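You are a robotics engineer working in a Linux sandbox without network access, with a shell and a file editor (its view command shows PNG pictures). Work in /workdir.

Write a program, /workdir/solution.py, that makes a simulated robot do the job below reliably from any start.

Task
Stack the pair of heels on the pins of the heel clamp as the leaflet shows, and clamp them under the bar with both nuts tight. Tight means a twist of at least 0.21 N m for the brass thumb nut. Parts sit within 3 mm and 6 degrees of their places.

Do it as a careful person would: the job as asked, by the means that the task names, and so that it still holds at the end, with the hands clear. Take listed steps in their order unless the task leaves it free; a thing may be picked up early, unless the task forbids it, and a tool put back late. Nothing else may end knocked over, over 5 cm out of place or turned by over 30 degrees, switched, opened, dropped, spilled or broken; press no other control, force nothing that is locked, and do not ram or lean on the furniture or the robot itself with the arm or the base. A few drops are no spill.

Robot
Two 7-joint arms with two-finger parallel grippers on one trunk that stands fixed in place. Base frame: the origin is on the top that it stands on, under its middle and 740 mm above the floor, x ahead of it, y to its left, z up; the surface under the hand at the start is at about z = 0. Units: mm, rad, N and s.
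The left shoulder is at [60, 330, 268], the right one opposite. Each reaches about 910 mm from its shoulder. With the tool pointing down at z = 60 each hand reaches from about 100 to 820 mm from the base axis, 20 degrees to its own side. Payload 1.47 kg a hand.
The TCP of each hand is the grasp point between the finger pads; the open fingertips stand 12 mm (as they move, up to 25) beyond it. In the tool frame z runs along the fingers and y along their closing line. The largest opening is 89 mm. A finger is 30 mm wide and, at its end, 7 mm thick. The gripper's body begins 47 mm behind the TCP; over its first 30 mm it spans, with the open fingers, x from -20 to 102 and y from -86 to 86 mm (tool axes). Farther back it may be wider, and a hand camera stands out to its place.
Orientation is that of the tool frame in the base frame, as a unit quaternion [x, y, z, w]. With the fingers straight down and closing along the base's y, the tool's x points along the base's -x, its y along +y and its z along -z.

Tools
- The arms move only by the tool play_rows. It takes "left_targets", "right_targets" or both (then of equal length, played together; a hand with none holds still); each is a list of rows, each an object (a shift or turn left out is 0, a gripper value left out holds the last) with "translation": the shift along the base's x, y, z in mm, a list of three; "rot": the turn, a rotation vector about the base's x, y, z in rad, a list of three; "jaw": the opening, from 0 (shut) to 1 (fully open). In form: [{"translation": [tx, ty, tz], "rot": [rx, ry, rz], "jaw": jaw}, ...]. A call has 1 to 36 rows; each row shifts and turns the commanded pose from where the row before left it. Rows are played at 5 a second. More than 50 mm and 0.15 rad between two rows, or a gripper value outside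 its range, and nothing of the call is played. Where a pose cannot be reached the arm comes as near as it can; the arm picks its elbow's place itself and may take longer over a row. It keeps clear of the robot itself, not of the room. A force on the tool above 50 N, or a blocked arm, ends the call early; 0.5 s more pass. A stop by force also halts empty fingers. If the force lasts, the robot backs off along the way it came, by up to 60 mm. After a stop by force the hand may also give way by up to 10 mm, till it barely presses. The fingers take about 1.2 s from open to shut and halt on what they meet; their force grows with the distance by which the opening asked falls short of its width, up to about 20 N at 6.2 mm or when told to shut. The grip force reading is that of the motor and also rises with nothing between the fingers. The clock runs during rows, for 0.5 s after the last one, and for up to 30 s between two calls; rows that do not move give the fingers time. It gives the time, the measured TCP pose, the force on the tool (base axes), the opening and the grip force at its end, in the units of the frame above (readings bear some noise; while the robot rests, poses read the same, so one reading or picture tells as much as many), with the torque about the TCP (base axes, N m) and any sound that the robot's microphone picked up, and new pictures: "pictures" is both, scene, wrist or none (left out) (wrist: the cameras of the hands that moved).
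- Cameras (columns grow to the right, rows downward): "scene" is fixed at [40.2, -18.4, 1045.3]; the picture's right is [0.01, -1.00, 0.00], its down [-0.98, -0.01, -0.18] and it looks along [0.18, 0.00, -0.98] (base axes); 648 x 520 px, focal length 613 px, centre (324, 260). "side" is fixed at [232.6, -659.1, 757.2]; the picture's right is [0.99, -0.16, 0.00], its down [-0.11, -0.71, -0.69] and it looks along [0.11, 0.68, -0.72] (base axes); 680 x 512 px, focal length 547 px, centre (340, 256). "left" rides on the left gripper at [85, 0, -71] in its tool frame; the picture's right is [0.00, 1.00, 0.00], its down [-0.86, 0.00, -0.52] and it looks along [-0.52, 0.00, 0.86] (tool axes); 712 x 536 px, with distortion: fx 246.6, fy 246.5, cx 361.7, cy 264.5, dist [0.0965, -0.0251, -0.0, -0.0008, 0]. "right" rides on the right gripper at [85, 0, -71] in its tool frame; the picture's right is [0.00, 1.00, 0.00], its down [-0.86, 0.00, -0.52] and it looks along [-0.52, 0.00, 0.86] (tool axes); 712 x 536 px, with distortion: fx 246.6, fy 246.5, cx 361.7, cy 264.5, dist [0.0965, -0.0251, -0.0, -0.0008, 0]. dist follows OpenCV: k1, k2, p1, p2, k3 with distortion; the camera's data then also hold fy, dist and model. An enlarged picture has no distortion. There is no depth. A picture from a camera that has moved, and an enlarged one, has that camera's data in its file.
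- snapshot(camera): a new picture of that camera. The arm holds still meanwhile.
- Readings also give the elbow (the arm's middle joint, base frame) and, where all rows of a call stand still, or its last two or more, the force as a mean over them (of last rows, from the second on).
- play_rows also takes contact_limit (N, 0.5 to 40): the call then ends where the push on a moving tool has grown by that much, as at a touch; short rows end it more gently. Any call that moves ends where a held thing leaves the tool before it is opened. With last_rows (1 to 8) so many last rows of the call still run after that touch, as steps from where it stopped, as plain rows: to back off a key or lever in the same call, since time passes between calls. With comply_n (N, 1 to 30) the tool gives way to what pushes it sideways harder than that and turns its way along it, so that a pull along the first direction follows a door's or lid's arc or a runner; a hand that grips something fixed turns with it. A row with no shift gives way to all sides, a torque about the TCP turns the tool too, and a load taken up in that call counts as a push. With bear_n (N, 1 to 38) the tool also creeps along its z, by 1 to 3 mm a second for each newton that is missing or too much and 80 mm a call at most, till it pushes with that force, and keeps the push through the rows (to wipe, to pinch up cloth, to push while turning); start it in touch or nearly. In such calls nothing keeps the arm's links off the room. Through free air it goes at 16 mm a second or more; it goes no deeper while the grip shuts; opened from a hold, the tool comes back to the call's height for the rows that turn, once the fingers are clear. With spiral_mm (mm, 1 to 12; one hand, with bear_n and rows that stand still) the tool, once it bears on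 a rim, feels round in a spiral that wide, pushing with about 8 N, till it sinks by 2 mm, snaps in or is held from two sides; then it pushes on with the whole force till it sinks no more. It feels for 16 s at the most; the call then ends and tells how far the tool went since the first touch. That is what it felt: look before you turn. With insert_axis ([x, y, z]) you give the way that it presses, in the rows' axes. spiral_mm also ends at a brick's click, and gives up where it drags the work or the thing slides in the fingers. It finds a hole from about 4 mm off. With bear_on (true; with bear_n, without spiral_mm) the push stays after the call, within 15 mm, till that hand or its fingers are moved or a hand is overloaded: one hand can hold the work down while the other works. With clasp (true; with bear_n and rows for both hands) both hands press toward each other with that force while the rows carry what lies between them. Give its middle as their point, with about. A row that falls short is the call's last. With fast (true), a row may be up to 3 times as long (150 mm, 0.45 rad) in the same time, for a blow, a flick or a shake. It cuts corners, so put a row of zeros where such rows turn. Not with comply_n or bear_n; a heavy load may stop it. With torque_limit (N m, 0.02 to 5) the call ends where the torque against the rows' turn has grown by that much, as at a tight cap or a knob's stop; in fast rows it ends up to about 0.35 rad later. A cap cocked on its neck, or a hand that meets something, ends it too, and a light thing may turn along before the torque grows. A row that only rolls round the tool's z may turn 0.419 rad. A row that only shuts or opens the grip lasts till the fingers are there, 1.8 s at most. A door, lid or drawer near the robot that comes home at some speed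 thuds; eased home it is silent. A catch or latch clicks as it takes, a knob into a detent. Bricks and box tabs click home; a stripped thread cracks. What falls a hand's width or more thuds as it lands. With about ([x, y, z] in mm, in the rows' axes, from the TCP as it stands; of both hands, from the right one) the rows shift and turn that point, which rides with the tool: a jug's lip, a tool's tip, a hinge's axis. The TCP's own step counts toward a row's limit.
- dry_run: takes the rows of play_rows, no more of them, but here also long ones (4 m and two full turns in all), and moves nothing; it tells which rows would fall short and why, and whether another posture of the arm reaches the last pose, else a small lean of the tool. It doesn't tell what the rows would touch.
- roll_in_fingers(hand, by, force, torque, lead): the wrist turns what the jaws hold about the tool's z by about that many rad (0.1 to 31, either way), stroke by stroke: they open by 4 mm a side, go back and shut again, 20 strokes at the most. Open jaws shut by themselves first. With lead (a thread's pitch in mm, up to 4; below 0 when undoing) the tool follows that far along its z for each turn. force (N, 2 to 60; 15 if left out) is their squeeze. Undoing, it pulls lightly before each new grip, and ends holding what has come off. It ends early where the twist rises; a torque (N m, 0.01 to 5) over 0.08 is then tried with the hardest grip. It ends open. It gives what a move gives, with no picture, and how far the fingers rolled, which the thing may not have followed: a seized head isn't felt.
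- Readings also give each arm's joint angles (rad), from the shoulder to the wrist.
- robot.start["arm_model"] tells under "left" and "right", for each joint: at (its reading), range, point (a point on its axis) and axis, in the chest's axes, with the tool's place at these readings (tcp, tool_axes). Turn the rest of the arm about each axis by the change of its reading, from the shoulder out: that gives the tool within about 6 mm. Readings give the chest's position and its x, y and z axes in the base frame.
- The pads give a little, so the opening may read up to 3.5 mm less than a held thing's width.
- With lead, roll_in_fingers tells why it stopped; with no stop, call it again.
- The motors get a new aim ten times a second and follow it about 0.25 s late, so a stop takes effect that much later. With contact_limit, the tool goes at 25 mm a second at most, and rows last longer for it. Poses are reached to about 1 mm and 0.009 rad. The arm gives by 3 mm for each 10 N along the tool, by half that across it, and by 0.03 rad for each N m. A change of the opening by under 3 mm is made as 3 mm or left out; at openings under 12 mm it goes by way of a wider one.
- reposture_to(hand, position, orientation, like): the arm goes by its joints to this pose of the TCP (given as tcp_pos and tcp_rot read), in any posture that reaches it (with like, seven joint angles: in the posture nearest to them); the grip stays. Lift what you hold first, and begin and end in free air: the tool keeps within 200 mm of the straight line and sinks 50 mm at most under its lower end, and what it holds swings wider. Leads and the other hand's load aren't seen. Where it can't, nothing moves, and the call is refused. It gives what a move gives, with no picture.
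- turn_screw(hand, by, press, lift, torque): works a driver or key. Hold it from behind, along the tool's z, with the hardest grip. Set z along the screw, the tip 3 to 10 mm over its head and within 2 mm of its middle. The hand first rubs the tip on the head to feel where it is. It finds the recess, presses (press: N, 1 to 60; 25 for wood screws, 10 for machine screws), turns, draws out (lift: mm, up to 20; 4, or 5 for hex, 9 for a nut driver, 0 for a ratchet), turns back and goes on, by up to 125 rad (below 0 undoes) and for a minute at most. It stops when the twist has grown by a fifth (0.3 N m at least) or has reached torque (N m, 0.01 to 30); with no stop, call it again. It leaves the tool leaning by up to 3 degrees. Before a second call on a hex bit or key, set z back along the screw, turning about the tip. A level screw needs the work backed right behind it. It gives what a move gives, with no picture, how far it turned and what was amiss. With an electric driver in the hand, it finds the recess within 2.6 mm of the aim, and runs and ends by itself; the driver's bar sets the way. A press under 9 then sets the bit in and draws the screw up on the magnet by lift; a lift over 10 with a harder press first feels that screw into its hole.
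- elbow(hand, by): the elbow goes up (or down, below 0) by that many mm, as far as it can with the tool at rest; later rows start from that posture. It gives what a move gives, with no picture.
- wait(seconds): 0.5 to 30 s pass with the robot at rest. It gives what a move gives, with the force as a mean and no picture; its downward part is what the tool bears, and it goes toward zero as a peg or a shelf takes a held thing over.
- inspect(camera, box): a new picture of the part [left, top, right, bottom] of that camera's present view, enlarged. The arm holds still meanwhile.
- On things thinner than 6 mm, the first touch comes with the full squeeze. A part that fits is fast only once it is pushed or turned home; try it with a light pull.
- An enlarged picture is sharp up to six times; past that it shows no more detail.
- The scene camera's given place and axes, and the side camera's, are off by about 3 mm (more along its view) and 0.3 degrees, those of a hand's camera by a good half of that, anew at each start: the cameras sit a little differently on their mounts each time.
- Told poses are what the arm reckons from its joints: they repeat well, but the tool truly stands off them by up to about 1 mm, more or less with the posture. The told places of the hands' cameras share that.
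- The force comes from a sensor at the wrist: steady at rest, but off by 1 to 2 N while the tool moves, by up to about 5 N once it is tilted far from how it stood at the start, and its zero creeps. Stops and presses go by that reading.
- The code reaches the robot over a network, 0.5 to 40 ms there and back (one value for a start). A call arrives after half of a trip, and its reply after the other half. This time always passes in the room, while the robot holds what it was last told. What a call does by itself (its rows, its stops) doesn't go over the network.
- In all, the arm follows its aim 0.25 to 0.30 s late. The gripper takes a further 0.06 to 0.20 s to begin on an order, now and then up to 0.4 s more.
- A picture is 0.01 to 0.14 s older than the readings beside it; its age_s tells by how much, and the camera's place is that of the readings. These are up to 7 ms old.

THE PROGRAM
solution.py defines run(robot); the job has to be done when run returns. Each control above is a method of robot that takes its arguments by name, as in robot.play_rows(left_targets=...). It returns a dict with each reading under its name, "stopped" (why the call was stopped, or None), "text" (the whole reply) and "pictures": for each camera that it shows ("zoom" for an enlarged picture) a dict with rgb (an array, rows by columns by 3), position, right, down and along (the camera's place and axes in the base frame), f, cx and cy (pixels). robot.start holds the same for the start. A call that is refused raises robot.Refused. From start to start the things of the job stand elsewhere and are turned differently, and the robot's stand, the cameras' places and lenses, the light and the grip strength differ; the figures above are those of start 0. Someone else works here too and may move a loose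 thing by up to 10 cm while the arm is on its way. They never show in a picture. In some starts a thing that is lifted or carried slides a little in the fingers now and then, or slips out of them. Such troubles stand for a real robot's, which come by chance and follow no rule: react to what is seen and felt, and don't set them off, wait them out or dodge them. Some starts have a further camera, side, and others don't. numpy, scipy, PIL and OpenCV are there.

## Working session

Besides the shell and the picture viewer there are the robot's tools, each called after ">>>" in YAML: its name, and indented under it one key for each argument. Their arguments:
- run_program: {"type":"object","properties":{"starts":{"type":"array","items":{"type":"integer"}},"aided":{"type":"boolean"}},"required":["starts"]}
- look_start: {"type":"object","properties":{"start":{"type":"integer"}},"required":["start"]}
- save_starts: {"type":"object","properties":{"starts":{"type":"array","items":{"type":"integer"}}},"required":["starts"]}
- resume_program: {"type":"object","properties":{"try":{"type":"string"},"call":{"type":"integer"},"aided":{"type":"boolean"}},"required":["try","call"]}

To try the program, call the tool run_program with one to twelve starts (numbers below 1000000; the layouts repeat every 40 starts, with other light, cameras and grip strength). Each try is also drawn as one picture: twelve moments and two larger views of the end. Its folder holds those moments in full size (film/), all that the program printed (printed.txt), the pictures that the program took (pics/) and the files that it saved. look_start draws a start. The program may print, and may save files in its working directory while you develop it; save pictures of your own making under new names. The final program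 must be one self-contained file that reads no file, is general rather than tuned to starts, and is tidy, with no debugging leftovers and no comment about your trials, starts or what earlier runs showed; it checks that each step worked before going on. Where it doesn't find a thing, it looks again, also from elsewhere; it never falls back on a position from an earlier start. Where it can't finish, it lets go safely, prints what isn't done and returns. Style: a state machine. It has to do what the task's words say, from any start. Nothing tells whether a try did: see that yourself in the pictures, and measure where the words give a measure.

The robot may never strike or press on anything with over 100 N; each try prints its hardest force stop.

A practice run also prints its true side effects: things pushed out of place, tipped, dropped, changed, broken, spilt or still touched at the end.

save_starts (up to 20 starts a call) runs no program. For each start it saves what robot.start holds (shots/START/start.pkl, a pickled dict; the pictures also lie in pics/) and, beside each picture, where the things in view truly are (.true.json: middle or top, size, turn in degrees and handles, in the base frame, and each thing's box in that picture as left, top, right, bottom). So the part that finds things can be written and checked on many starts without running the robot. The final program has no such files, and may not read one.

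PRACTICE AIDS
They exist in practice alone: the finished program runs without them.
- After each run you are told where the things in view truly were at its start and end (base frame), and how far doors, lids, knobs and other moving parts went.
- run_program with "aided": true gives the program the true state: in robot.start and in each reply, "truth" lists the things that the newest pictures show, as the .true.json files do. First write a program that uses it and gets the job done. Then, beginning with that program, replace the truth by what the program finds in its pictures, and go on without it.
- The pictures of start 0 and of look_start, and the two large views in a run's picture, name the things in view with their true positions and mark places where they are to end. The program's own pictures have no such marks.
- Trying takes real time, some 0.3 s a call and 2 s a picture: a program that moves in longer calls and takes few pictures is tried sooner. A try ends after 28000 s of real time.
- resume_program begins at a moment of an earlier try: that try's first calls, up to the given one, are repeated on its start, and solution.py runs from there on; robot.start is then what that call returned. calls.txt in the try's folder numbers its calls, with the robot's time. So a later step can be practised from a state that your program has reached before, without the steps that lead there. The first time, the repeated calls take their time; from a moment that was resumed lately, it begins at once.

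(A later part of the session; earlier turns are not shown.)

View /workdir/runs/003_start0/leaf0.png

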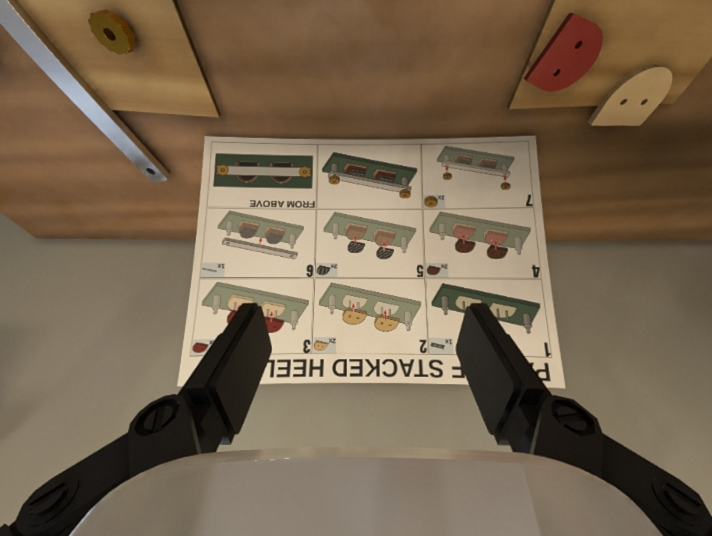

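```bash
cd /workdir && cat src/j_job.py src/z_run.py
```

```text
# --------------------------------------------------------------------------- the job

NEAR = 5.0              # from this far over the pins or studs a held part is lined up
MOST_SETBACKS = 10      # on the way to one seat
SNUG, TIGHT, AMPLY_TIGHT = 0.12, 0.21, 0.33     # twists on a nut, in N m
GIVE = 0.07             # in mm for each newton with which a nut pulls the hand sideways

# Where a part does not go on at once, it is tried again a little to each side.
PECKS = [np.zeros(3)] + [rotation(UP * 0.8 * np.pi * k)[:, 0] for k in range(5)]


class Impasse(Exception):
    """The job cannot be finished."""


def entry_height(kind):
    """The height over the clamp's foot at which a part meets the pins or studs."""
    return STUD_TOP if kind in (BAR, NUT) else PIN_TOP


class Job:
    """The state machine.  Each state is a method that gives the next state, or raises a Setback."""

    def __init__(self, robot):
        self.arms = Arms(robot)
        self.bench = Bench(self.arms)
        self.part = None        # the sighting of the part in work
        self.plan = None        # how it is taken up
        self.grip = None        # how it is held; None while the hands are empty
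        self.placing = None     # where it is bound for
        self.seat = None        # that place in the clamp's frame
        self.aside = False      # whether it is only to be moved to a handier place
        self.sought = None      # a missing kind of thing, and where to look first
        self.turned = 0.0       # how far the nut in work has been turned
        self.idle_twist = 0.0   # what the wrist reads with the fingers open about that nut
        self.relief = None      # how far the hand has given way to that nut's sideways pull
        self.setbacks = 0

    @property
    def hand(self):
        return self.plan.hand

    def run(self, state=None):
        state = state or self.prepare
        while state is not None:
            try:
                state = state()
            except Setback as setback:
                print(f"Setback: {setback}.")
                self.setbacks += 1
                state = self.recover if self.setbacks <= MOST_SETBACKS else self.give_up
            except Impasse as impasse:
                print(f"Impasse: {impasse}.")
                state = self.give_up

    # ----- finding things

    def prepare(self):
        """Find the leaflet, so as to keep clear of it, and how the hands' cameras sit."""
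        arms = self.arms
        leaflet = find_leaflet([arms.viewed(*shot) for shot in arms.robot.start["pictures"].items()])
        if leaflet is None:
            arms.room.solids = [leaflet_solid(390.0, 0.0, 900.0)]
        else:
            arms.room.solids = [leaflet_solid(*leaflet[0])]
            self.bench.middle = leaflet[0][1]
        for hand in HANDS:
            arms.calibrate(hand)
        return self.survey

    def survey(self):
        for outlook in self.bench.survey():
            self.bench.scan(*outlook)
        return self.choose

    def lose(self, thing, place):
        """Forget where a thing was, and have it searched for about a place."""
        if thing in self.bench.things:
            self.bench.things.remove(thing)
        self.sought = thing.kind, place[:2]

    def search(self):
        (kind, place), self.sought = self.sought, None
        missing = self.bench.missing(kind)
        for count, outlook in enumerate(self.bench.outlooks(place)):
            self.bench.scan(*outlook, (kind,), (0.0, 22.0, 45.0) if count and kind is not CLAMP else (0.0,))
            if self.bench.missing(kind) < missing:
                return self.choose if self.grip is None else self.carry
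        raise Impasse(f"a {kind.name} cannot be found")

    # ----- taking up a part

    def seat_goals(self):
        kind, seats = self.bench.next_step()
        turns = {BAR: np.pi * np.arange(2), NUT: np.pi / 6 * np.arange(12)}.get(kind, [0.0])
        return [(0.0, self.bench.clamp.frame @ seat @ flat_pose(0, 0, 0, yaw)) for seat in seats for yaw in turns]

    def choose(self):
        """Decide which part goes on next, and how."""
        bench = self.bench
        kind = bench.next_step()[0]
        if kind is None:
            return self.finish
        if bench.missing(CLAMP) or not bench.sighted(kind):
            self.sought = CLAMP if bench.missing(CLAMP) else kind, None
            return self.search
        parts = bench.sighted(kind)[::-1]
        for self.part in parts:
            self.seat = bench.seat_of(self.part)
            if self.seat is not None:
                return self.engage if kind is NUT else self.note_mounted
        if self.setbacks > MOST_SETBACKS:
            raise Impasse(f"no {kind.name} comes to lie as it has to")
        for self.aside, self.part in itertools.product((False, True), parts):
            self.plan = self.plan_aside() if self.aside else self.plan_mounting()
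            if self.plan is not None:
                return self.examine
        self.lose(self.part, self.part.middle)
        raise Setback(f"no hand can take up a {kind.name} as it seems to lie")

    def note_mounted(self):
        self.bench.mount(self.part, self.seat)
        self.setbacks, self.turned = 0, 0.0
        return self.choose

    def plan_mounting(self):
        part, solids, goals = self.part, self.bench.solids(self.part), self.seat_goals()
        if is_overturned(part.frame):
            return plan_transfer(self.arms, part, overturned_grips(part.kind), meeting_goals, solids)
        if tilt_of(part.frame) < MOST_TILT:
            return plan_transfer(self.arms, part, upright_grips(part.kind), lambda *_: goals, solids)
        return None

    def plan_aside(self):
        part, solids, spots = self.part, self.bench.solids(self.part), self.bench.free_spots(self.part)
        if is_overturned(part.frame):
            return None
        fallen = part.kind is NUT and tilt_of(part.frame) > MOST_TILT
        grips = righting_grips(part.frame) if fallen else upright_grips(part.kind, steep=True)
        return plan_transfer(self.arms, part, grips, lambda _, grip: resting_goals(part, grip, spots), solids)

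    def examine(self):
        """Come up to the part, and see on the way that it still lies as planned."""
        arms, part, plan = self.arms, self.part, self.plan
        planned = part.frame
        part.failed_grips.append((plan.hand, plan.grip.held))
        arms.go(plan.hand, plan.run.first)
        arms.grip(plan.hand, plan.opening)
        for closely in (False, True):
            if closely:
                arms.move(plan.hand, approach(plan.grip.tool(part.frame))[-1])
            if not self.bench.measure(plan.hand, part):
                self.lose(part, part.middle)
                raise Setback(f"the {part.kind.name} is not where it was")
            if not is_near(part.frame, planned, 6.0, 0.1):
                part.failed_grips.clear()
                raise Setback(f"the {part.kind.name} does not lie as it seemed to")
        return self.grasp

    def holds(self):
        return self.grip.suits(self.arms.opening(self.hand))

    def closes_on(self, plan):
        """Bring open fingers gently about the part and shut them.  Gives whether they have it; if not, they are open."""
        arms, hand, tool = self.arms, plan.hand, plan.grip.tool(self.part.frame)
        arms.move(hand, tool @ pose((4 - READY) * UP))
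        if arms.feel(hand, tool, 5.0, 3.0) > 2.5:
            return False
        arms.grip(hand, 0.0)
        if plan.grip.suits(arms.opening(hand)):
            return True
        arms.grip(hand, plan.opening)
        return False

    def grasp(self):
        arms, part, hand, grip = self.arms, self.part, self.hand, self.plan.grip
        tool = grip.tool(part.frame)
        leaving = departure(part.kind, grip, tool)
        if not arms.reaches(hand, [tool] + leaving):
            raise Setback(f"the {hand} hand does not reach the {part.kind.name}")
        if not self.closes_on(self.plan):
            raise Setback(f"the fingers did not get hold of the {part.kind.name}")
        self.grip = grip
        self.bench.things.remove(part)
        arms.loads[hand] = part.kind, grip.held
        for target in leaving:
            arms.move(hand, target, 12.0)
        return self.carry

    # ----- carrying and mounting it

    def carry(self):
        """Take the part over an open seat or to the other hand; where that cannot be, over a free spot."""
        arms, bench, part, hand = self.arms, self.bench, self.part, self.hand
        if not self.holds():
            raise Setback(f"the {part.kind.name} has slipped out of the fingers")
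        for self.aside in (self.aside, True):
            if self.aside:
                goals, sequel = resting_goals(part, self.grip, bench.free_spots(part)), self.set_down
            elif self.grip.from_below:
                goals, sequel = meeting_goals(hand, self.grip), self.hand_over
            else:
                goals, sequel = self.seat_goals(), self.align
            self.placing = plan_placing(arms, hand, part.kind, self.grip, goals, bench.solids(), arms.joints(hand))
            if self.placing is not None and arms.has_route(hand, self.placing.run.first):
                arms.go(hand, self.placing.run.first)
                return sequel
        raise Impasse(f"there is no place for the {part.kind.name}")

    def see_load(self):
        """Find how the part sits in the fingers.  Gives whether the picture bears that out."""
        arms, kind, grip = self.arms, self.part.kind, self.grip
        if not self.holds():
            raise Setback(f"the {kind.name} has slipped out of the fingers")
        tool = arms.tool(self.hand)
        view = arms.look(self.hand, surroundings(kind, tool @ grip.held, 10))
        pivot = pose(UP * (tip_depth(grip.width) - 3))
        guesses = [tool @ pivot @ pose((x, 0, 0), rotation((0, turn, 0))) @ inverse(pivot) @ grip.held
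                   for turn in (0, 0.25, -0.25) for x in (0, 7, -7)]
        model = kind.squeezed(grip.held[1, :3], 1 - arms.opening(self.hand) / grip.width) if kind is TIP else kind
        found = best_fit(model, guesses, view, (5, 0.7, 4, 0.05, 0.15, 0.05), (), tool[:3, :3], 0.8)
        if found.support > kind.proof:
            self.grip = Grip(inverse(tool) @ found.frame, grip.width, grip.cost)
            arms.loads[self.hand] = kind, self.grip.held
        self.part.frame = tool @ self.grip.held
        return found.support > kind.proof

    def hand_over(self):
        """Turn a part the right way up: the other hand takes it by its upper side."""
        arms, part, giver, taker = self.arms, self.part, self.hand, OTHER[self.hand]
        self.aside = True
        self.see_load()
        plan = plan_taking(arms, taker, part)
        if plan is None:
            raise Setback(f"the {taker} hand cannot take the {part.kind.name} over")
        arms.travel(taker, plan.run.first)
        arms.grip(taker, plan.opening)
        if not self.closes_on(plan):
            arms.withdraw(taker)
            raise Setback(f"the {taker} hand did not get hold of the {part.kind.name}")
        arms.grip(giver, self.plan.opening)
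        self.plan, self.grip, self.aside = plan, plan.grip, False
        arms.loads = {taker: (part.kind, plan.grip.held)}
        arms.withdraw(giver)
        return self.carry

    def let_go(self, opening):
        """Open the fingers, and leave the part as a loose one where it is now."""
        arms, part = self.arms, self.part
        part.frame = arms.tool(self.hand) @ self.grip.held
        arms.grip(self.hand, opening)
        self.grip, arms.loads = None, {}
        part.failed_grips.clear()
        self.bench.things.append(part)
        arms.rise(self.hand)

    def set_down(self):
        arms, hand, planned = self.arms, self.hand, self.grip
        self.see_load()
        if not is_near(self.grip.held, planned.held, 3.0, 0.1):
            return self.carry
        tool = planned.tool(self.placing.goal)
        arms.feel(hand, shifted(tool, UP * 20), 6.0, 5.0)
        if arms.feel(hand, shifted(tool, -UP), 4.0) > 7:
            raise Setback(f"something is in the way of the {self.part.kind.name}")
        self.let_go(self.placing.opening)
        self.part.frame = levelled(self.part.frame, self.part.middle, planned.from_below)
        self.setbacks += 1
        return self.check

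    def seated_tool(self, height=0.0):
        """The tool's pose with the part over its seat."""
        seat = turned_like(self.part.kind, self.bench.clamp.frame @ self.seat, self.placing.goal)
        return self.grip.tool(shifted(seat, UP * height))

    def see_clamp(self):
        """Find the clamp exactly; where the load hides it, from either side."""
        arms, bench, hand = self.arms, self.bench, self.hand
        if bench.locate_clamp(hand):
            return
        start = arms.aims[hand]
        sides = [shifted(start, bench.clamp.frame[:3, 1] * way) for way in (50, -50)]
        for side in sorted(sides, key=lambda side: -side[0, 3]):
            if arms.can_move(hand, side):
                arms.move(hand, side)
                found = bench.locate_clamp(hand)
                arms.move(hand, start)
                if found:
                    return
        self.lose(bench.clamp, bench.clamp.middle)
        raise Setback("the clamp is not where it was")

    def align(self):
        """Line the part up just over the pins or studs, by pictures of both."""
        arms, bench, kind, hand = self.arms, self.bench, self.part.kind, self.hand
        self.seat = min(bench.next_step()[1], key=lambda seat: apart(bench.clamp.frame @ seat, self.placing.goal)[0])
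        for attempt in range(5):
            if not self.see_load():
                self.aside = True
                raise Setback(f"the {kind.name} cannot be made out in the fingers")
            if attempt == 0:
                self.see_clamp()
            else:
                bench.locate_clamp(hand)
            target, end = self.seated_tool(entry_height(kind) - self.seat[2, 3] + NEAR), self.seated_tool()
            if not hand_is_clear(end, (self.grip.width,), bench.solids()) or not arms.reaches(hand, [target, end]):
                self.aside = True
                raise Setback(f"the {kind.name} cannot be put on as it is held")
            if is_near(arms.tool(hand), target, 2.0, 0.02):
                return self.insert
            if not is_near(shifted(arms.tool(hand), UP * (target - arms.tool(hand))[2, 3]), target, 5.0, 0.05):
                arms.move(hand, carrying_pose(kind, self.grip, end), 15.0)
            arms.move(hand, target, 15.0)
        raise Setback(f"the {kind.name} does not line up")

    def insert(self):
        """Lower the part till it is on its seat, or till it withstands a light pull, as a nut does on its thread."""
        arms, kind, hand = self.arms, self.part.kind, self.hand
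        entry = entry_height(kind) - self.seat[2, 3]
        depth, push, pull, step = (entry - 3.5, 4.0, 4.0, 1.0) if kind is NUT else (-1.5, 9.0, 12.0, 1.5)
        for offset in PECKS:
            above, held = shifted(self.seated_tool(entry + 3.5), offset), self.grip.held
            arms.move(hand, above)
            arms.feel(hand, shifted(self.seated_tool(depth), offset), push, step)
            if (arms.tool(hand) - self.seated_tool())[2, 3] < 1.8 or arms.feel(hand, above, pull, step) > 2.2:
                self.let_go(self.placing.opening)
                return self.check
            self.see_load()
            if not is_near(self.grip.held, held, 2.0, 0.05):
                raise Setback(f"the {kind.name} has shifted in the fingers")
        raise Setback(f"the {kind.name} did not go down to its seat")

    def check(self):
        """See where the part has come to lie."""
        if not self.bench.measure(self.hand, self.part):
            self.lose(self.part, self.part.middle)
            raise Setback(f"the {self.part.kind.name} is not where it was let go")
        return self.choose

    # ----- screwing down a nut

    def see_nut(self):
        """Find the nut on its stud.  Gives its height over its seat."""
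        bench, nut = self.bench, self.part
        view = self.arms.look(self.hand, surroundings(NUT, nut.frame, 15))
        guesses = [flat_pose(*nut.frame[:3, 3], yaw) for yaw in np.arange(3) * np.pi / 18]
        found = best_fit(NUT, guesses, view, (2, 2, 2, 0.03, 0.03, 0.2), bench.screens(nut, bench.clamp))
        if found.support < NUT.proof:
            self.lose(nut, nut.middle)
            raise Setback("the nut is not to be seen on its stud")
        nut.frame = found.frame
        offset = (found.frame - bench.clamp.frame @ self.seat)[:3, 3]
        return offset[2]

    def engage(self):
        """Bring open fingers about a nut that sits on its stud."""
        arms, nut = self.arms, self.part
        strokes = [plan_stroke(arms, hand, self.bench.clamp.frame @ self.seat) for hand in HANDS]
        if not any(strokes):
            raise Impasse("no hand can turn the nut")
        self.plan = stroke = min(filter(None, strokes), key=lambda one: one.cost + 0.5 * arms.is_parked(one.hand))
        self.relief = np.zeros(3)
        arms.go(stroke.hand, stroke.posture)
        arms.grip(stroke.hand, NUT_GRIP_WIDTH + RELEASE)
        self.see_nut()
        if not arms.reaches(stroke.hand, [stroke.tool(nut.frame), *self.helix(stroke.tool(nut.frame), stroke.angle, 0.3)]):
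            arms.room.refused[stroke.hand].append(stroke.posture)
            raise Setback(f"the {stroke.hand} hand does not reach all round the nut")
        arms.move(stroke.hand, stroke.tool(nut.frame, NUT_HEIGHT + 3))
        self.see_nut()
        if arms.feel(stroke.hand, stroke.tool(nut.frame)) > 2.5:
            raise Setback("something is in the fingers' way at the nut")
        return self.run_down

    def helix(self, start, angle, step):
        """The poses by which a tool turns clockwise with the nut."""
        axis = (start @ self.plan.grip.held)[:3, 3]
        return [shifted(turned(start, -UP * turn, axis), -UP * PITCH * turn / (2 * np.pi))
                for turn in np.linspace(0, angle, int(abs(angle) / step) + 2)[1:]]

    def stroke_done(self):
        """How far the hand has turned since the stroke's beginning."""
        return wrap(self.plan.yaw - yaw_of(self.arms.aims[self.hand] @ self.plan.grip.held) - 2.5) + 2.5

    def run_down(self):
        """Make one stroke, which ends early where the nut meets the bar."""
        arms, hand, stroke, nut = self.arms, self.hand, self.plan, self.part
        height = self.see_nut()
        if self.turned > 2 * np.pi * (THREAD_TOP - self.seat[2, 3] + 5) / PITCH:
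            raise Impasse("the nut turns without coming tight")
        arms.move(hand, shifted(stroke.tool(nut.frame), self.relief))
        idle_force, self.idle_twist = arms.force(hand), arms.twist(hand)
        arms.grip(hand, 0.0)
        first_force = arms.force(hand)
        if abs(arms.opening(hand) - NUT_GRIP_WIDTH) > 4:
            raise Setback("the fingers missed the nut")
        height -= PITCH * stroke.angle / (2 * np.pi)
        stopped = arms.play(hand, self.helix(arms.aims[hand], stroke.angle, 0.14 if height > 1.5 else 0.08), torque_limit=SNUG)
        pull = (first_force + arms.force(hand)) / 2 - idle_force
        self.relief = np.clip(self.relief + GIVE * pull * (1, 1, 0), -2.5, 2.5)
        if stopped and height > 2.5:
            raise Setback(f"the nut does not turn freely ({stopped})")
        return self.tighten if stopped else self.turn_back

    def turn_back(self):
        arms, hand, angle = self.arms, self.hand, self.stroke_done()
        self.turned += angle
        self.part.frame = shifted(self.part.frame, -UP * PITCH * angle / (2 * np.pi))
        arms.grip(hand, NUT_GRIP_WIDTH + RELEASE)
        if arms.play(hand, self.helix(arms.aims[hand], -angle, 0.14)):
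            raise Setback("the hand could not turn back about the nut")
        arms.settle(hand)
        return self.run_down

    def tighten(self):
        """Turn on in small steps till the twist is ample, or till the nut forces the fingers apart."""
        arms, hand = self.arms, self.hand
        twists, width = [0.0, 0.0], arms.opening(hand)
        while self.stroke_done() < self.plan.angle:
            if arms.play(hand, self.helix(arms.aims[hand], 0.035, 0.02)):
                raise Setback("the hand was stopped while tightening")
            twists.append(arms.twist(hand) - self.idle_twist)
            twist, slipping = np.convolve(twists, np.ones(3) / 3, "valid").max(), arms.opening(hand) > width + 1
            if twist > (TIGHT + 0.04 if slipping else AMPLY_TIGHT):
                print(f"A nut is tight, with a twist of {twist:.2f} N m.")
                arms.grip(hand, NUT_GRIP_WIDTH + RELEASE)
                arms.rise(hand)
                return self.note_mounted
            if slipping:
                raise Setback(f"the fingers slipped round the nut at {twist:.2f} N m")
        return self.turn_back

    # ----- when things go wrong, and the end

    def recover(self):
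        """Get the hands clear of the work, and go on from what they hold."""
        arms = self.arms
        if isinstance(self.plan, Stroke):
            arms.grip(self.hand, NUT_GRIP_WIDTH + RELEASE)
        if self.grip is not None and not self.holds():
            self.grip, arms.loads = None, {}
            self.lose(self.part, arms.tool(self.hand)[:3, 3])
            arms.rise(self.hand)
            arms.grip(self.hand, FULL_OPENING)
        for hand in HANDS:
            arms.rise(hand)
        if self.sought is not None:
            return self.search
        return self.choose if self.grip is None else self.carry

    def give_up(self):
        """Put down what is held: on a free spot or, failing that, on what lies under the hand."""
        arms = self.arms
        with suppress(Setback, Impasse):
            self.recover()
            if self.grip is not None:
                self.aside = True
                self.carry()
        if self.grip is not None:
            with suppress(Setback):
                lowest = apply(arms.tool(self.hand), arms.load_points(self.hand))[:, 2].min()
                arms.feel(self.hand, shifted(arms.aims[self.hand], -UP * lowest), 4.0)
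            with suppress(Setback):
                self.let_go(self.grip.width + RELEASE)
        return self.finish

    def finish(self):
        """Take both hands away from the work, and tell what is left undone."""
        for hand in sorted(HANDS, key=self.arms.is_parked):
            with suppress(Setback):
                self.arms.park(hand)
        undone = [f"{len(seats) - self.bench.count_mounted(kind)} x {kind.name}"
                  for kind, seats in STEPS if self.bench.count_mounted(kind) < len(seats)]
        print(f"Not done: {', '.join(undone)}." if undone else "The heels are stacked and clamped.")


def run(robot):
    Job(robot).run()
```

```bash
cd /workdir && cat src/i_bench.py src/g_find.py; cat dev/rec.py
```

```text
# --------------------------------------------------------------------------- the bench

STATIONS = tuple(flat_pose(side * STATION_X, 0, PLATE_TOP) for side in (1, -1))

# The leaflet's steps in their order: what goes on, and its seats in the clamp's frame.
STEPS = (*((kind, [shifted(station, UP * LAYER * layer) for station in STATIONS])
           for layer, kind in enumerate(HEELS)),
         (BAR, [flat_pose(0, 0, POST_TOP)]),
         (NUT, [flat_pose(side * STUD_X, 0, POST_TOP + BAR_HEIGHT) for side in (1, -1)]))


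def surroundings(kind, frame, margin):
    return apply(frame, box_points(kind.low - margin * np.array([1, 1, 0.3]), kind.high + margin * np.array([1, 1, 0.3])))


def turned_like(kind, frame, model):
    """Of the poses in which a thing looks the same, the one that is turned most like a model."""
    period = {BAR: np.pi, NUT: np.pi / 6}.get(kind, 2 * np.pi)
    turn = yaw_of(inverse(frame) @ model)
    return frame @ flat_pose(0, 0, 0, turn - wrap(turn, period))


def best_fit(kind, guesses, view, spread, solids, axes=np.eye(3), enough=0.9):
    """The best of the fits from some guesses, the likeliest first; one that is good enough ends the search."""
    best = close = fit(kind.shape, guesses[0], view, spread, 1.5, solids, axes)
    for guess in guesses:
        found = fit(kind.shape, guess, view, spread, 5.0, solids, axes)
        found = fit(kind.shape, found.frame, view, spread, 2.0, solids, axes)
        if found.support > max(best.support, close.support + 0.05) or is_near(found.frame, best.frame, 0.5, 0.01):
            best = found
        if best.support > enough:
            break
    return best


def measured(thing, view, solids):
    """A fit of a thing that lies about where it was sighted, level or propped up on something."""
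    kind, frame, middle = thing.kind, thing.frame, thing.middle
    if kind not in PARTS:
        return best_fit(kind, [frame], view, (8, 8, 1.5, 0.004, 0.004, 0.05), solids)
    spread = (6, 6, 6, 0.15, 0.15, 0.15)
    if kind is NUT:
        guesses = [guess for model, count in ((NUT, 3), (FALLEN_NUT, 16))
                   for _, guess in search(view, model, middle, 14, 0.9, middle[2] - 14, count)[:count]]
        frame = best_fit(kind, [frame] + guesses, view, spread, solids).frame
        guesses = [frame @ flat_pose(0, 0, 0, way * np.pi / 18) for way in (1, -1)]
        guesses.append(overturned(frame, WHEEL_MIDDLE[2]))
    else:
        tilts = [side * 0.1 * frame[:3, 1] for side in (1, -1)] if kind is BAR else np.c_[circle(0.22, count=6), np.zeros(6)]
        guesses = [turned(levelled(frame, middle, is_overturned(frame)), tilt, middle) for tilt in (np.zeros(3), *tilts)]
    found = best_fit(kind, [frame] + guesses, view, spread, solids)
    if kind is TIP and shows_pin_holes(view, found.frame) != is_overturned(found.frame):
        found.frame = overturned(found.frame, kind.middle[2])
    return found


class Bench:
    """What is known to lie on the bench and to sit on the clamp."""

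    def __init__(self, arms):
        self.arms = arms
        self.things = []
        self.mounted = []       # (kind, seat) of each part on the clamp
        self.middle = -130.0    # the y of the work place, in front of the leaflet

    def sighted(self, *kinds):
        return [thing for thing in self.things if thing.kind in kinds]

    @property
    def clamp(self):
        return self.sighted(CLAMP)[0]

    def count_mounted(self, kind):
        return sum(mounted is kind for mounted, _ in self.mounted)

    def missing(self, kind):
        return kind.count - len(self.sighted(kind)) - self.count_mounted(kind)

    def next_step(self):
        """The first kind of part that still has open seats, and those seats."""
        for kind, seats in STEPS:
            seats = [seat for seat in seats if not any(seat is taken for _, taken in self.mounted)]
            if seats:
                return kind, seats
        return None, []

    def seat_of(self, part):
        """The open seat that a part sits on (a nut: anywhere on the thread above it), or None."""
        for seat in self.next_step()[1]:
            offset = inverse(self.clamp.frame @ seat) @ turned_like(part.kind, part.frame, self.clamp.frame)
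            if part.kind is NUT:
                offset = flat_pose(0, 0, -np.clip(offset[2, 3], 0, THREAD_TOP - seat[2, 3])) @ offset
                offset = offset @ flat_pose(0, 0, 0, -yaw_of(offset))
            if is_near(offset, np.eye(4), 2.2, 0.07):
                return seat
        return None

    def mount(self, part, seat):
        self.things.remove(part)
        self.mounted.append((part.kind, seat))

    def assembly(self):
        """The clamp's shape with what is mounted on it."""
        shape = Shape().add(CLAMP.shape, np.eye(4), 1.0)
        for kind, seat in self.mounted:
            shape.add(kind.shape, seat, 0.0 if kind is NUT else 0.4)
        return shape

    def solids(self, *left_out):
        solids = []
        for thing in self.things:
            if thing not in left_out:
                solids += self.assembly().placed_solids(thing.frame) if thing.kind is CLAMP else thing.solids()
        return solids

    def screens(self, *left_out):
        """The solids that may hide something."""
        return self.solids(*left_out, *self.sighted(*BOARDS)) + self.arms.load_solids()

    def model(self, kind):
        """A kind of thing as it looks by now."""
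        return replace(CLAMP, shape=self.assembly()) if kind is CLAMP else kind

    def is_new(self, one):
        """Whether a sighting is not just a known thing seen again, or seen as something else."""
        if one.kind not in PARTS:
            return all(norm(one.middle - two.middle) > 100 for two in self.sighted(CLAMP, *BOARDS))
        solids = [solid for part in self.sighted(*PARTS) for solid in part.solids()]
        for clamp, (kind, seat) in itertools.product(self.sighted(CLAMP), self.mounted):
            solids += kind.shape.placed_solids(clamp.frame @ seat)
        return (all(solid.gap(one.middle) > 0 for solid in solids)
                and all(norm(one.middle - two.middle) > 20 for two in self.sighted(one.kind)))

    def is_mark(self, one):
        """Whether a sighting is one of the heel marks on the clamp's plate, taken for a lift."""
        return one.kind is WIDE and any(is_near(one.frame, clamp.frame @ station, 30.0, 0.15) and self.seat_of(one) is None
                                        for clamp in self.sighted(CLAMP) for station in STATIONS)

    def measure(self, camera, thing):
        """Bring a thing's pose up to date from a close picture.  Gives whether the picture bears it out."""
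        view = self.arms.look(camera, surroundings(thing.kind, thing.frame, 15))
        screens = self.screens(thing)
        found = measured(replace(thing, kind=self.model(thing.kind)), view, screens)
        if found.support < thing.kind.proof or found.seen < 0.4:
            return False
        if thing.kind in HEELS and tint_share(view, thing.kind, found.frame, screens) < 0.4:
            return False
        thing.frame, thing.score = turned_like(thing.kind, found.frame, thing.frame), found.support
        return True

    def raise_onto_support(self, thing, eye):
        """A far picture tells the distance poorly: a thing that seems sunk into what it lies on is nearer."""
        corners = thing.kind.shape.corners(thing.frame)
        floors = np.zeros(len(corners))
        for board in self.sighted(*BOARDS):
            floors[(np.abs(apply(inverse(board.frame), corners)) < board.kind.high - 4)[:, :2].all(1)] = LAYER
        ray = eye - thing.middle
        thing.frame = shifted(thing.frame, ray / ray[2] * max((floors - corners[:, 2]).max(), 0.0))

    def scan(self, camera, low, high, kinds=(CLAMP, *BOARDS, *PARTS), heights=(0.0,)):
        """Look over a part of the bench for missing things, and then closely at each that seems to be there."""
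        view = self.arms.look(camera, box_points((*low, 0), (*high, 0)))
        for kind in filter(self.missing, kinds):
            least = 0.55 if kind in BOARDS else 0.42
            for one in sightings_in(view, self.model(kind), low, high, self.screens(), heights)[:kind.count + 2]:
                one.kind = kind
                if self.missing(kind) and one.score > least and self.is_new(one):
                    if self.measure(camera, one) and self.is_new(one):
                        self.things.append(one)
                        self.raise_onto_support(one, view.eye)
                    self.things = [thing for thing in self.things if not self.is_mark(thing)]
        self.arms.room.take_in(np.array([thing.middle for thing in self.things] + [np.zeros(3)]), 200.0)

    def overlook(self, place, height, headings):
        """Bring a hand's camera over a place, from the first heading that allows it.  Gives that hand, or None."""
        arms = self.arms
        hands = list(arms.loads) or HANDS
        for back, heading in itertools.product((0, 70, 140), headings):
            tool = pointing_down((*place + back * np.array([np.cos(heading), np.sin(heading)]), height), heading)
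            runs = {hand: arms.planner(hand).run([tool], arms.joints(hand)) for hand in hands}
            costs = {hand: run.cost + 0.5 * arms.is_parked(hand) for hand, run in runs.items()
                     if run and arms.has_route(hand, run.first)}
            if costs:
                hand = min(costs, key=costs.get)
                arms.go(hand, runs[hand].first)
                return hand
        return None

    def survey(self, offsets=(-290, 0, 290), x=320.0, headings=(0.0, 0.6, -0.6)):
        """Bring a camera over one stretch of the bench after another; yields the camera and the stretch."""
        for y in self.middle + np.array(offsets):
            hand = self.overlook(np.array([x, y]), 300.0, headings)
            if hand is not None:
                yield hand, (x - 270, y - 200), (x + 180, y + 200)

    def outlooks(self, place):
        """Like survey: first about a place, if one is given, and then over all the bench from other sides."""
        if place is not None:
            for turn in (0.0, 1.3, -1.3):
                hand = self.overlook(place, 230.0, turn + np.array([0.0, 0.5, -0.5]))
                if hand is not None:
                    yield hand, place - 150, place + 150
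        yield from self.survey((150, -150, -450, 400), 260.0)
        for hand in HANDS:
            if hand not in self.arms.loads:
                self.arms.park(hand)
        for camera, y, x in itertools.product(sorted(set(self.arms.lenses) - set(HANDS)), (-300, 0, 300, -600), (350, 50)):
            yield camera, (x - 150, self.middle + y - 150), (x + 150, self.middle + y + 150)
        yield from self.survey((-290, 0, 290), 300.0, (1.2, -1.2, 0.6, -0.6))

    def locate_clamp(self, camera):
        """Bring the clamp's pose up to date from a close picture.  Gives whether the picture bears it out."""
        view = self.arms.look(camera, surroundings(CLAMP, self.clamp.frame, 5))
        found = fit(self.assembly(), self.clamp.frame, view, (3, 3, 1.5, 0.003, 0.003, 0.02), 3.0,
                    self.screens(self.clamp))
        if found.support < CLAMP.proof or found.seen < (0.2 if is_near(found.frame, self.clamp.frame, 2.0, 0.01) else 0.4):
            return False
        self.clamp.frame = found.frame
        return True

    def free_spots(self, part):
        """Costs, places and turns at which a part has room about it, on the bench or on a board."""
        spots = np.array(list(itertools.product(np.arange(180, 400, 20.0), self.middle + np.arange(-320, 321, 20.0), [4.0])))
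        from_robot = np.min([norm(spots[:, :2] - (60, y)) for y in (-330, 0, 330)], 0)
        outline = (part.kind.points(levelled(part.frame, part.middle)) - part.middle) * (1, 1, 0)
        solids, chosen = self.solids(part, *self.sighted(*BOARDS)) + self.arms.room.solids, []
        for turn in (0, 0.8, -0.8, 1.6, -1.6, np.pi):
            points = spots[:, None] + outline @ rotation(UP * turn).T
            room = np.min([solid.gap(points + UP * height).min(1) for solid in solids for height in (0, 8)], 0)
            places = spots * (1, 1, 0)
            for board in self.sighted(*BOARDS):
                gaps = (np.abs(apply(inverse(board.frame), points)) - board.kind.high)[..., :2].max(2)
                on_board = gaps.max(1) < 0
                room = np.minimum(room, np.where(on_board, 99, gaps.min(1)))
                places[on_board, 2] = LAYER
            costs = (norm(spots - part.middle) / 400 + abs(turn) / 4 + np.maximum(240 - from_robot, 0) / 30
                     + np.maximum(40 - room, 0) / 20 + 99 * (room < 18))
            for _ in range(3):
                best = costs.argmin()
                if costs[best] < 99:
                    chosen.append((costs[best], places[best], turn))
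                costs = costs + 99 * (norm(spots - spots[best]) < 70)
        return chosen


# --------------------------------------------------------------------------- finding things

@dataclass(eq=False)
class Sighting:
    kind: Kind
    frame: np.ndarray
    score: float
    failed_grips: list = field(default_factory=list)

    @property
    def middle(self):
        return apply(self.frame, self.kind.middle)

    def solids(self):
        return self.kind.shape.placed_solids(self.frame)


def tint_share(view, kind, frame, solids=()):
    """The share of a thing's face that has its kind's colour."""
    points = kind.middle + (kind.high - kind.low) * 0.28 * np.random.default_rng(0).uniform(-1, 1, (40, 3))
    points = apply(frame, points)
    shown = view.shows(points, solids)
    return kind.tint(view.colours(points[None, shown])).mean() if shown.sum() >= 10 else 0.0


def shows_pin_holes(view, frame):
    """Whether a rubber tip shows the two dark holes of its lower side, and not its ribs."""
    height = 0.0 if is_overturned(frame) else TIP.high[2]
    rings = np.array([[(x + side * PIN_X, y, height) for side in (1, -1) for x, y in circle(radius)]
                      for radius in (1.2, 2.3, 4.5, 6.0)])
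    brightness = view.colours(apply(frame, rings), 0.8).sum(-1) + 6
    return brightness[:2].mean() < 0.72 * brightness[2:].mean()


def sightings_near(view, kind, centre, radius, solids=(), height=0.0):
    """The things of a kind that a picture seems to show about a place, the likeliest first."""
    found = []
    cell = max(kind.cell, view.pixel_size(np.r_[centre[:2], 0]))
    guesses = search(view, kind, centre, radius, cell, height)
    spread = (6, 6, 5 if kind in PARTS else 1.5, kind.lean, kind.lean, 0.2)
    for score, guess in guesses[:4]:
        if score < 0.55 * guesses[0][0] or (kind in PARTS and tint_share(view, kind, guess, solids) < 0.4):
            continue
        result = fit(kind.shape, guess, view, spread, 2.5 * cell, solids)
        found.append(Sighting(kind, result.frame, result.support * min(1.0, 0.35 + result.seen)))
    if kind is NUT:     # however it lies, it shows as a patch of brass
        found += [Sighting(kind, guess, score - 0.15) for score, guess in search(view, FALLEN_NUT, centre, radius, cell, height)]
    return distinct(found)


def distinct(sightings):
    """The sightings by their scores, without those that a better one accounts for."""
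    kept = []
    for one in sorted(sightings, key=lambda sighting: -sighting.score):
        if all(norm((one.middle - two.middle)[:2]) > min(one.kind.radius, two.kind.radius) for two in kept):
            kept.append(one)
    return kept


def sightings_in(view, kind, low, high, solids=(), heights=(0.0,)):
    """The things of a kind that a picture seems to show in a part of the bench."""
    radius = 75.0 if kind.radius < 50 else 150.0
    counts = np.ceil((np.array(high) - low) / (2 * radius)).astype(int)
    tiles = itertools.product(*(a + (np.arange(n) + 0.5) * (b - a) / n for a, b, n in zip(low, high, counts)))
    return distinct([one for tile, height in itertools.product(tiles, heights)
                     for one in sightings_near(view, kind, np.array(tile), radius, solids, height)])


import pickle as _pk, time as _tm, traceback as _tb
np.set_printoptions(precision=2,suppress=True,linewidth=170)
_LOG=open('log.txt','w')
def P(*a): print(*a,file=_LOG,flush=True)
def show(f): return np.r_[f[:3,3],np.degrees(yaw_of(f)),np.degrees(tilt_of(f))]
_N=[0];_C=[0]
_viewed=Arms.viewed
def _rec(self,camera,picture):
    v=_viewed(self,camera,picture);_N[0]+=1;v.n=_N[0]
    pic=dict(picture);pic['rgb']=cv2.imencode('.png',pic['rgb'])[1]
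    _pk.dump(dict(camera=camera,pic=pic,frame=v.frame,solids=[(s.outline,s.bottom,s.top,s.frame) for s in v.solids],capsules=v.capsules,tool=self.tool(camera) if camera in HANDS else None,opening=self.opening(camera) if camera in HANDS else None),open(f'v{v.n:03d}.pkl','wb'))
    return v
Arms.viewed=_rec
_call=Arms.call
def _lcall(self,control,**a):
    try: r=_call(self,control,**a)
    except Setback as e:
        P('   refused',e);raise
    if control!='dry_run':_C[0]+=1
    if control=='inspect':return r
    h=a.get('hand') or ('left' if 'left_targets' in a else 'right')
    if control=='dry_run':
        if 'short' in r['text']:P('   dry',r['text'][:200])
        return r
    rows=a.get(h+'_targets');R=self.readings
    extra={k:(round(v,3) if isinstance(v,float) else v) for k,v in a.items() if k not in('left_targets','right_targets','hand','position','like','orientation')}
    d=''
    if rows: d=f"n{len(rows)} d{np.sum([x.get('translation',[0,0,0]) for x in rows],0)} r{np.degrees(np.sum([x.get('rot',[0,0,0]) for x in rows],0)).round(1)}"+(f" jaw{rows[-1]['jaw']*89:.0f}" if 'jaw' in rows[-1] else '')
    snd=[l for l in r['text'].split('\n') if not l.startswith(('left_','right_','chest','time_s','truth')) and 'joints allow' not in l]
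    P(f"   c{_C[0]} t{R['time_s']} {control[:4]} {h[0]} {d} {extra or ''} -> {R[h+'_tcp_pos']} F{R[h+'_wrist_force']} T{R[h+'_torque']} o{R[h+'_opening']} g{R[h+'_finger_force']}",' | '.join(snd)[:330])
    return r
Arms.call=_lcall
_FITS=[]
def _wrapfit(name):
    f=globals()[name]
    def g(kind,guesses,view,*a,**k):
        r=f(kind,guesses,view,*a,**k);views=[view];P(f'   fit {kind.name} v{[v.n for v in views]} {show(r.frame)} sup{r.support:.2f} seen{r.seen:.2f} moved{r.frame[:3,3]-guesses[0][:3,3]} {np.degrees(apart(r.frame,guesses[0])[1]):.1f}')
        _FITS.append((kind.name,[v.n for v in views],guesses[0],r.frame,r.support));_pk.dump(_FITS,open('fits.pkl','wb'))
        return r
    globals()[name]=g
_wrapfit('best_fit')
_fit=fit
def fit(shape,guess,view,*a,**k):
    r=_fit(shape,guess,view,*a,**k);views=[view]
    if not any(shape is K.shape for K in (CLAMP,*BOARDS,*PARTS)):
        P(f'   fit {"fingers" if shape is FINGERTIPS else "assembly"} v{[v.n for v in views]} {show(r.frame)} sup{r.support:.2f} seen{r.seen:.2f} moved{r.frame[:3,3]-guess[:3,3]} {np.degrees(apart(r.frame,guess)[1]):.2f}')
        _FITS.append(('fingers' if shape is FINGERTIPS else 'assembly',[v.n for v in views],guess,r.frame,r.support))
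    return r
_NAMED={'kind:'+k.name+str(i):k for i,k in enumerate((CLAMP,*BOARDS,*PARTS))}
_NAMED.update({f'seat{i}{j}':s for i,(k,ss) in enumerate(STEPS) for j,s in enumerate(ss)})
_CLASSES={k:v for k,v in globals().items() if isinstance(v,type) and v.__module__==__name__}
class _Pk(_pk.Pickler):
    def persistent_id(s,o):
        if o is s.robot:return 'robot'
        if isinstance(o,type):return 'class:'+o.__name__ if _CLASSES.get(o.__name__) is o else None
        return next((k for k,v in _NAMED.items() if v is o),None)
class _Un(_pk.Unpickler):
    def persistent_load(s,k): return s.robot if k=='robot' else _CLASSES[k[6:]] if k.startswith('class:') else _NAMED[k]
def _save(job,name):
    for v in job.arms.lenses.values(): v.levels=None
    job.arms.readings.pop('pictures',None)
    with open(f's{_C[0]:04d}_{name}.pkl','wb') as f:
        p=_Pk(f);p.robot=job.arms.robot;p.dump((job,_C[0]))
def restore(robot,data):
    import io,base64
    u=_Un(io.BytesIO(base64.b64decode(data)));u.robot=robot;job,_C[0]=u.load()
    job.arms.room.__dict__.setdefault('refused',{h:[] for h in HANDS})
    job.__dict__.setdefault('turned',0.0)
    job.arms.loads={h:v for h,v in job.arms.loads.items() if v is not None}
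    for c,l in list(job.arms.lenses.items()):
        if isinstance(l,tuple):
            v,m=l;v.frame=inverse(m)@pose(v.__dict__.pop('eye'),v.axes.T);v.frame[:3,3]+=job.arms.camera_shifts.get(c,0);job.arms.lenses[c]=v
    return job
STATE_NAMES='prepare survey search choose examine grasp carry align insert check set_down hand_over engage run_down turn_back tighten inspect_work recover finish give_up'.split()
def _wrapstate(name):
    f=getattr(Job,name)
    def g(self,*a):
        t=_tm.process_time();p=self.part
        P(f"== {name} c{_C[0]} t{self.arms.readings['time_s']} cpu{t:.0f}",p and p.kind.name,(f'{self.plan.hand} grip{self.plan.grip.cost:.1f} cost{self.plan.cost:.1f}{" ASIDE"*self.aside}' if name=='examine' else ''))
        try:_save(self,name)
        except Exception as e:P('save failed',e)
        try:return f(self,*a)
        except Setback as e:
            P('!! Setback',e);raise
    g.__name__=name;setattr(Job,name,g)
for _n in STATE_NAMES:
    if hasattr(Job,_n):_wrapstate(_n)
```

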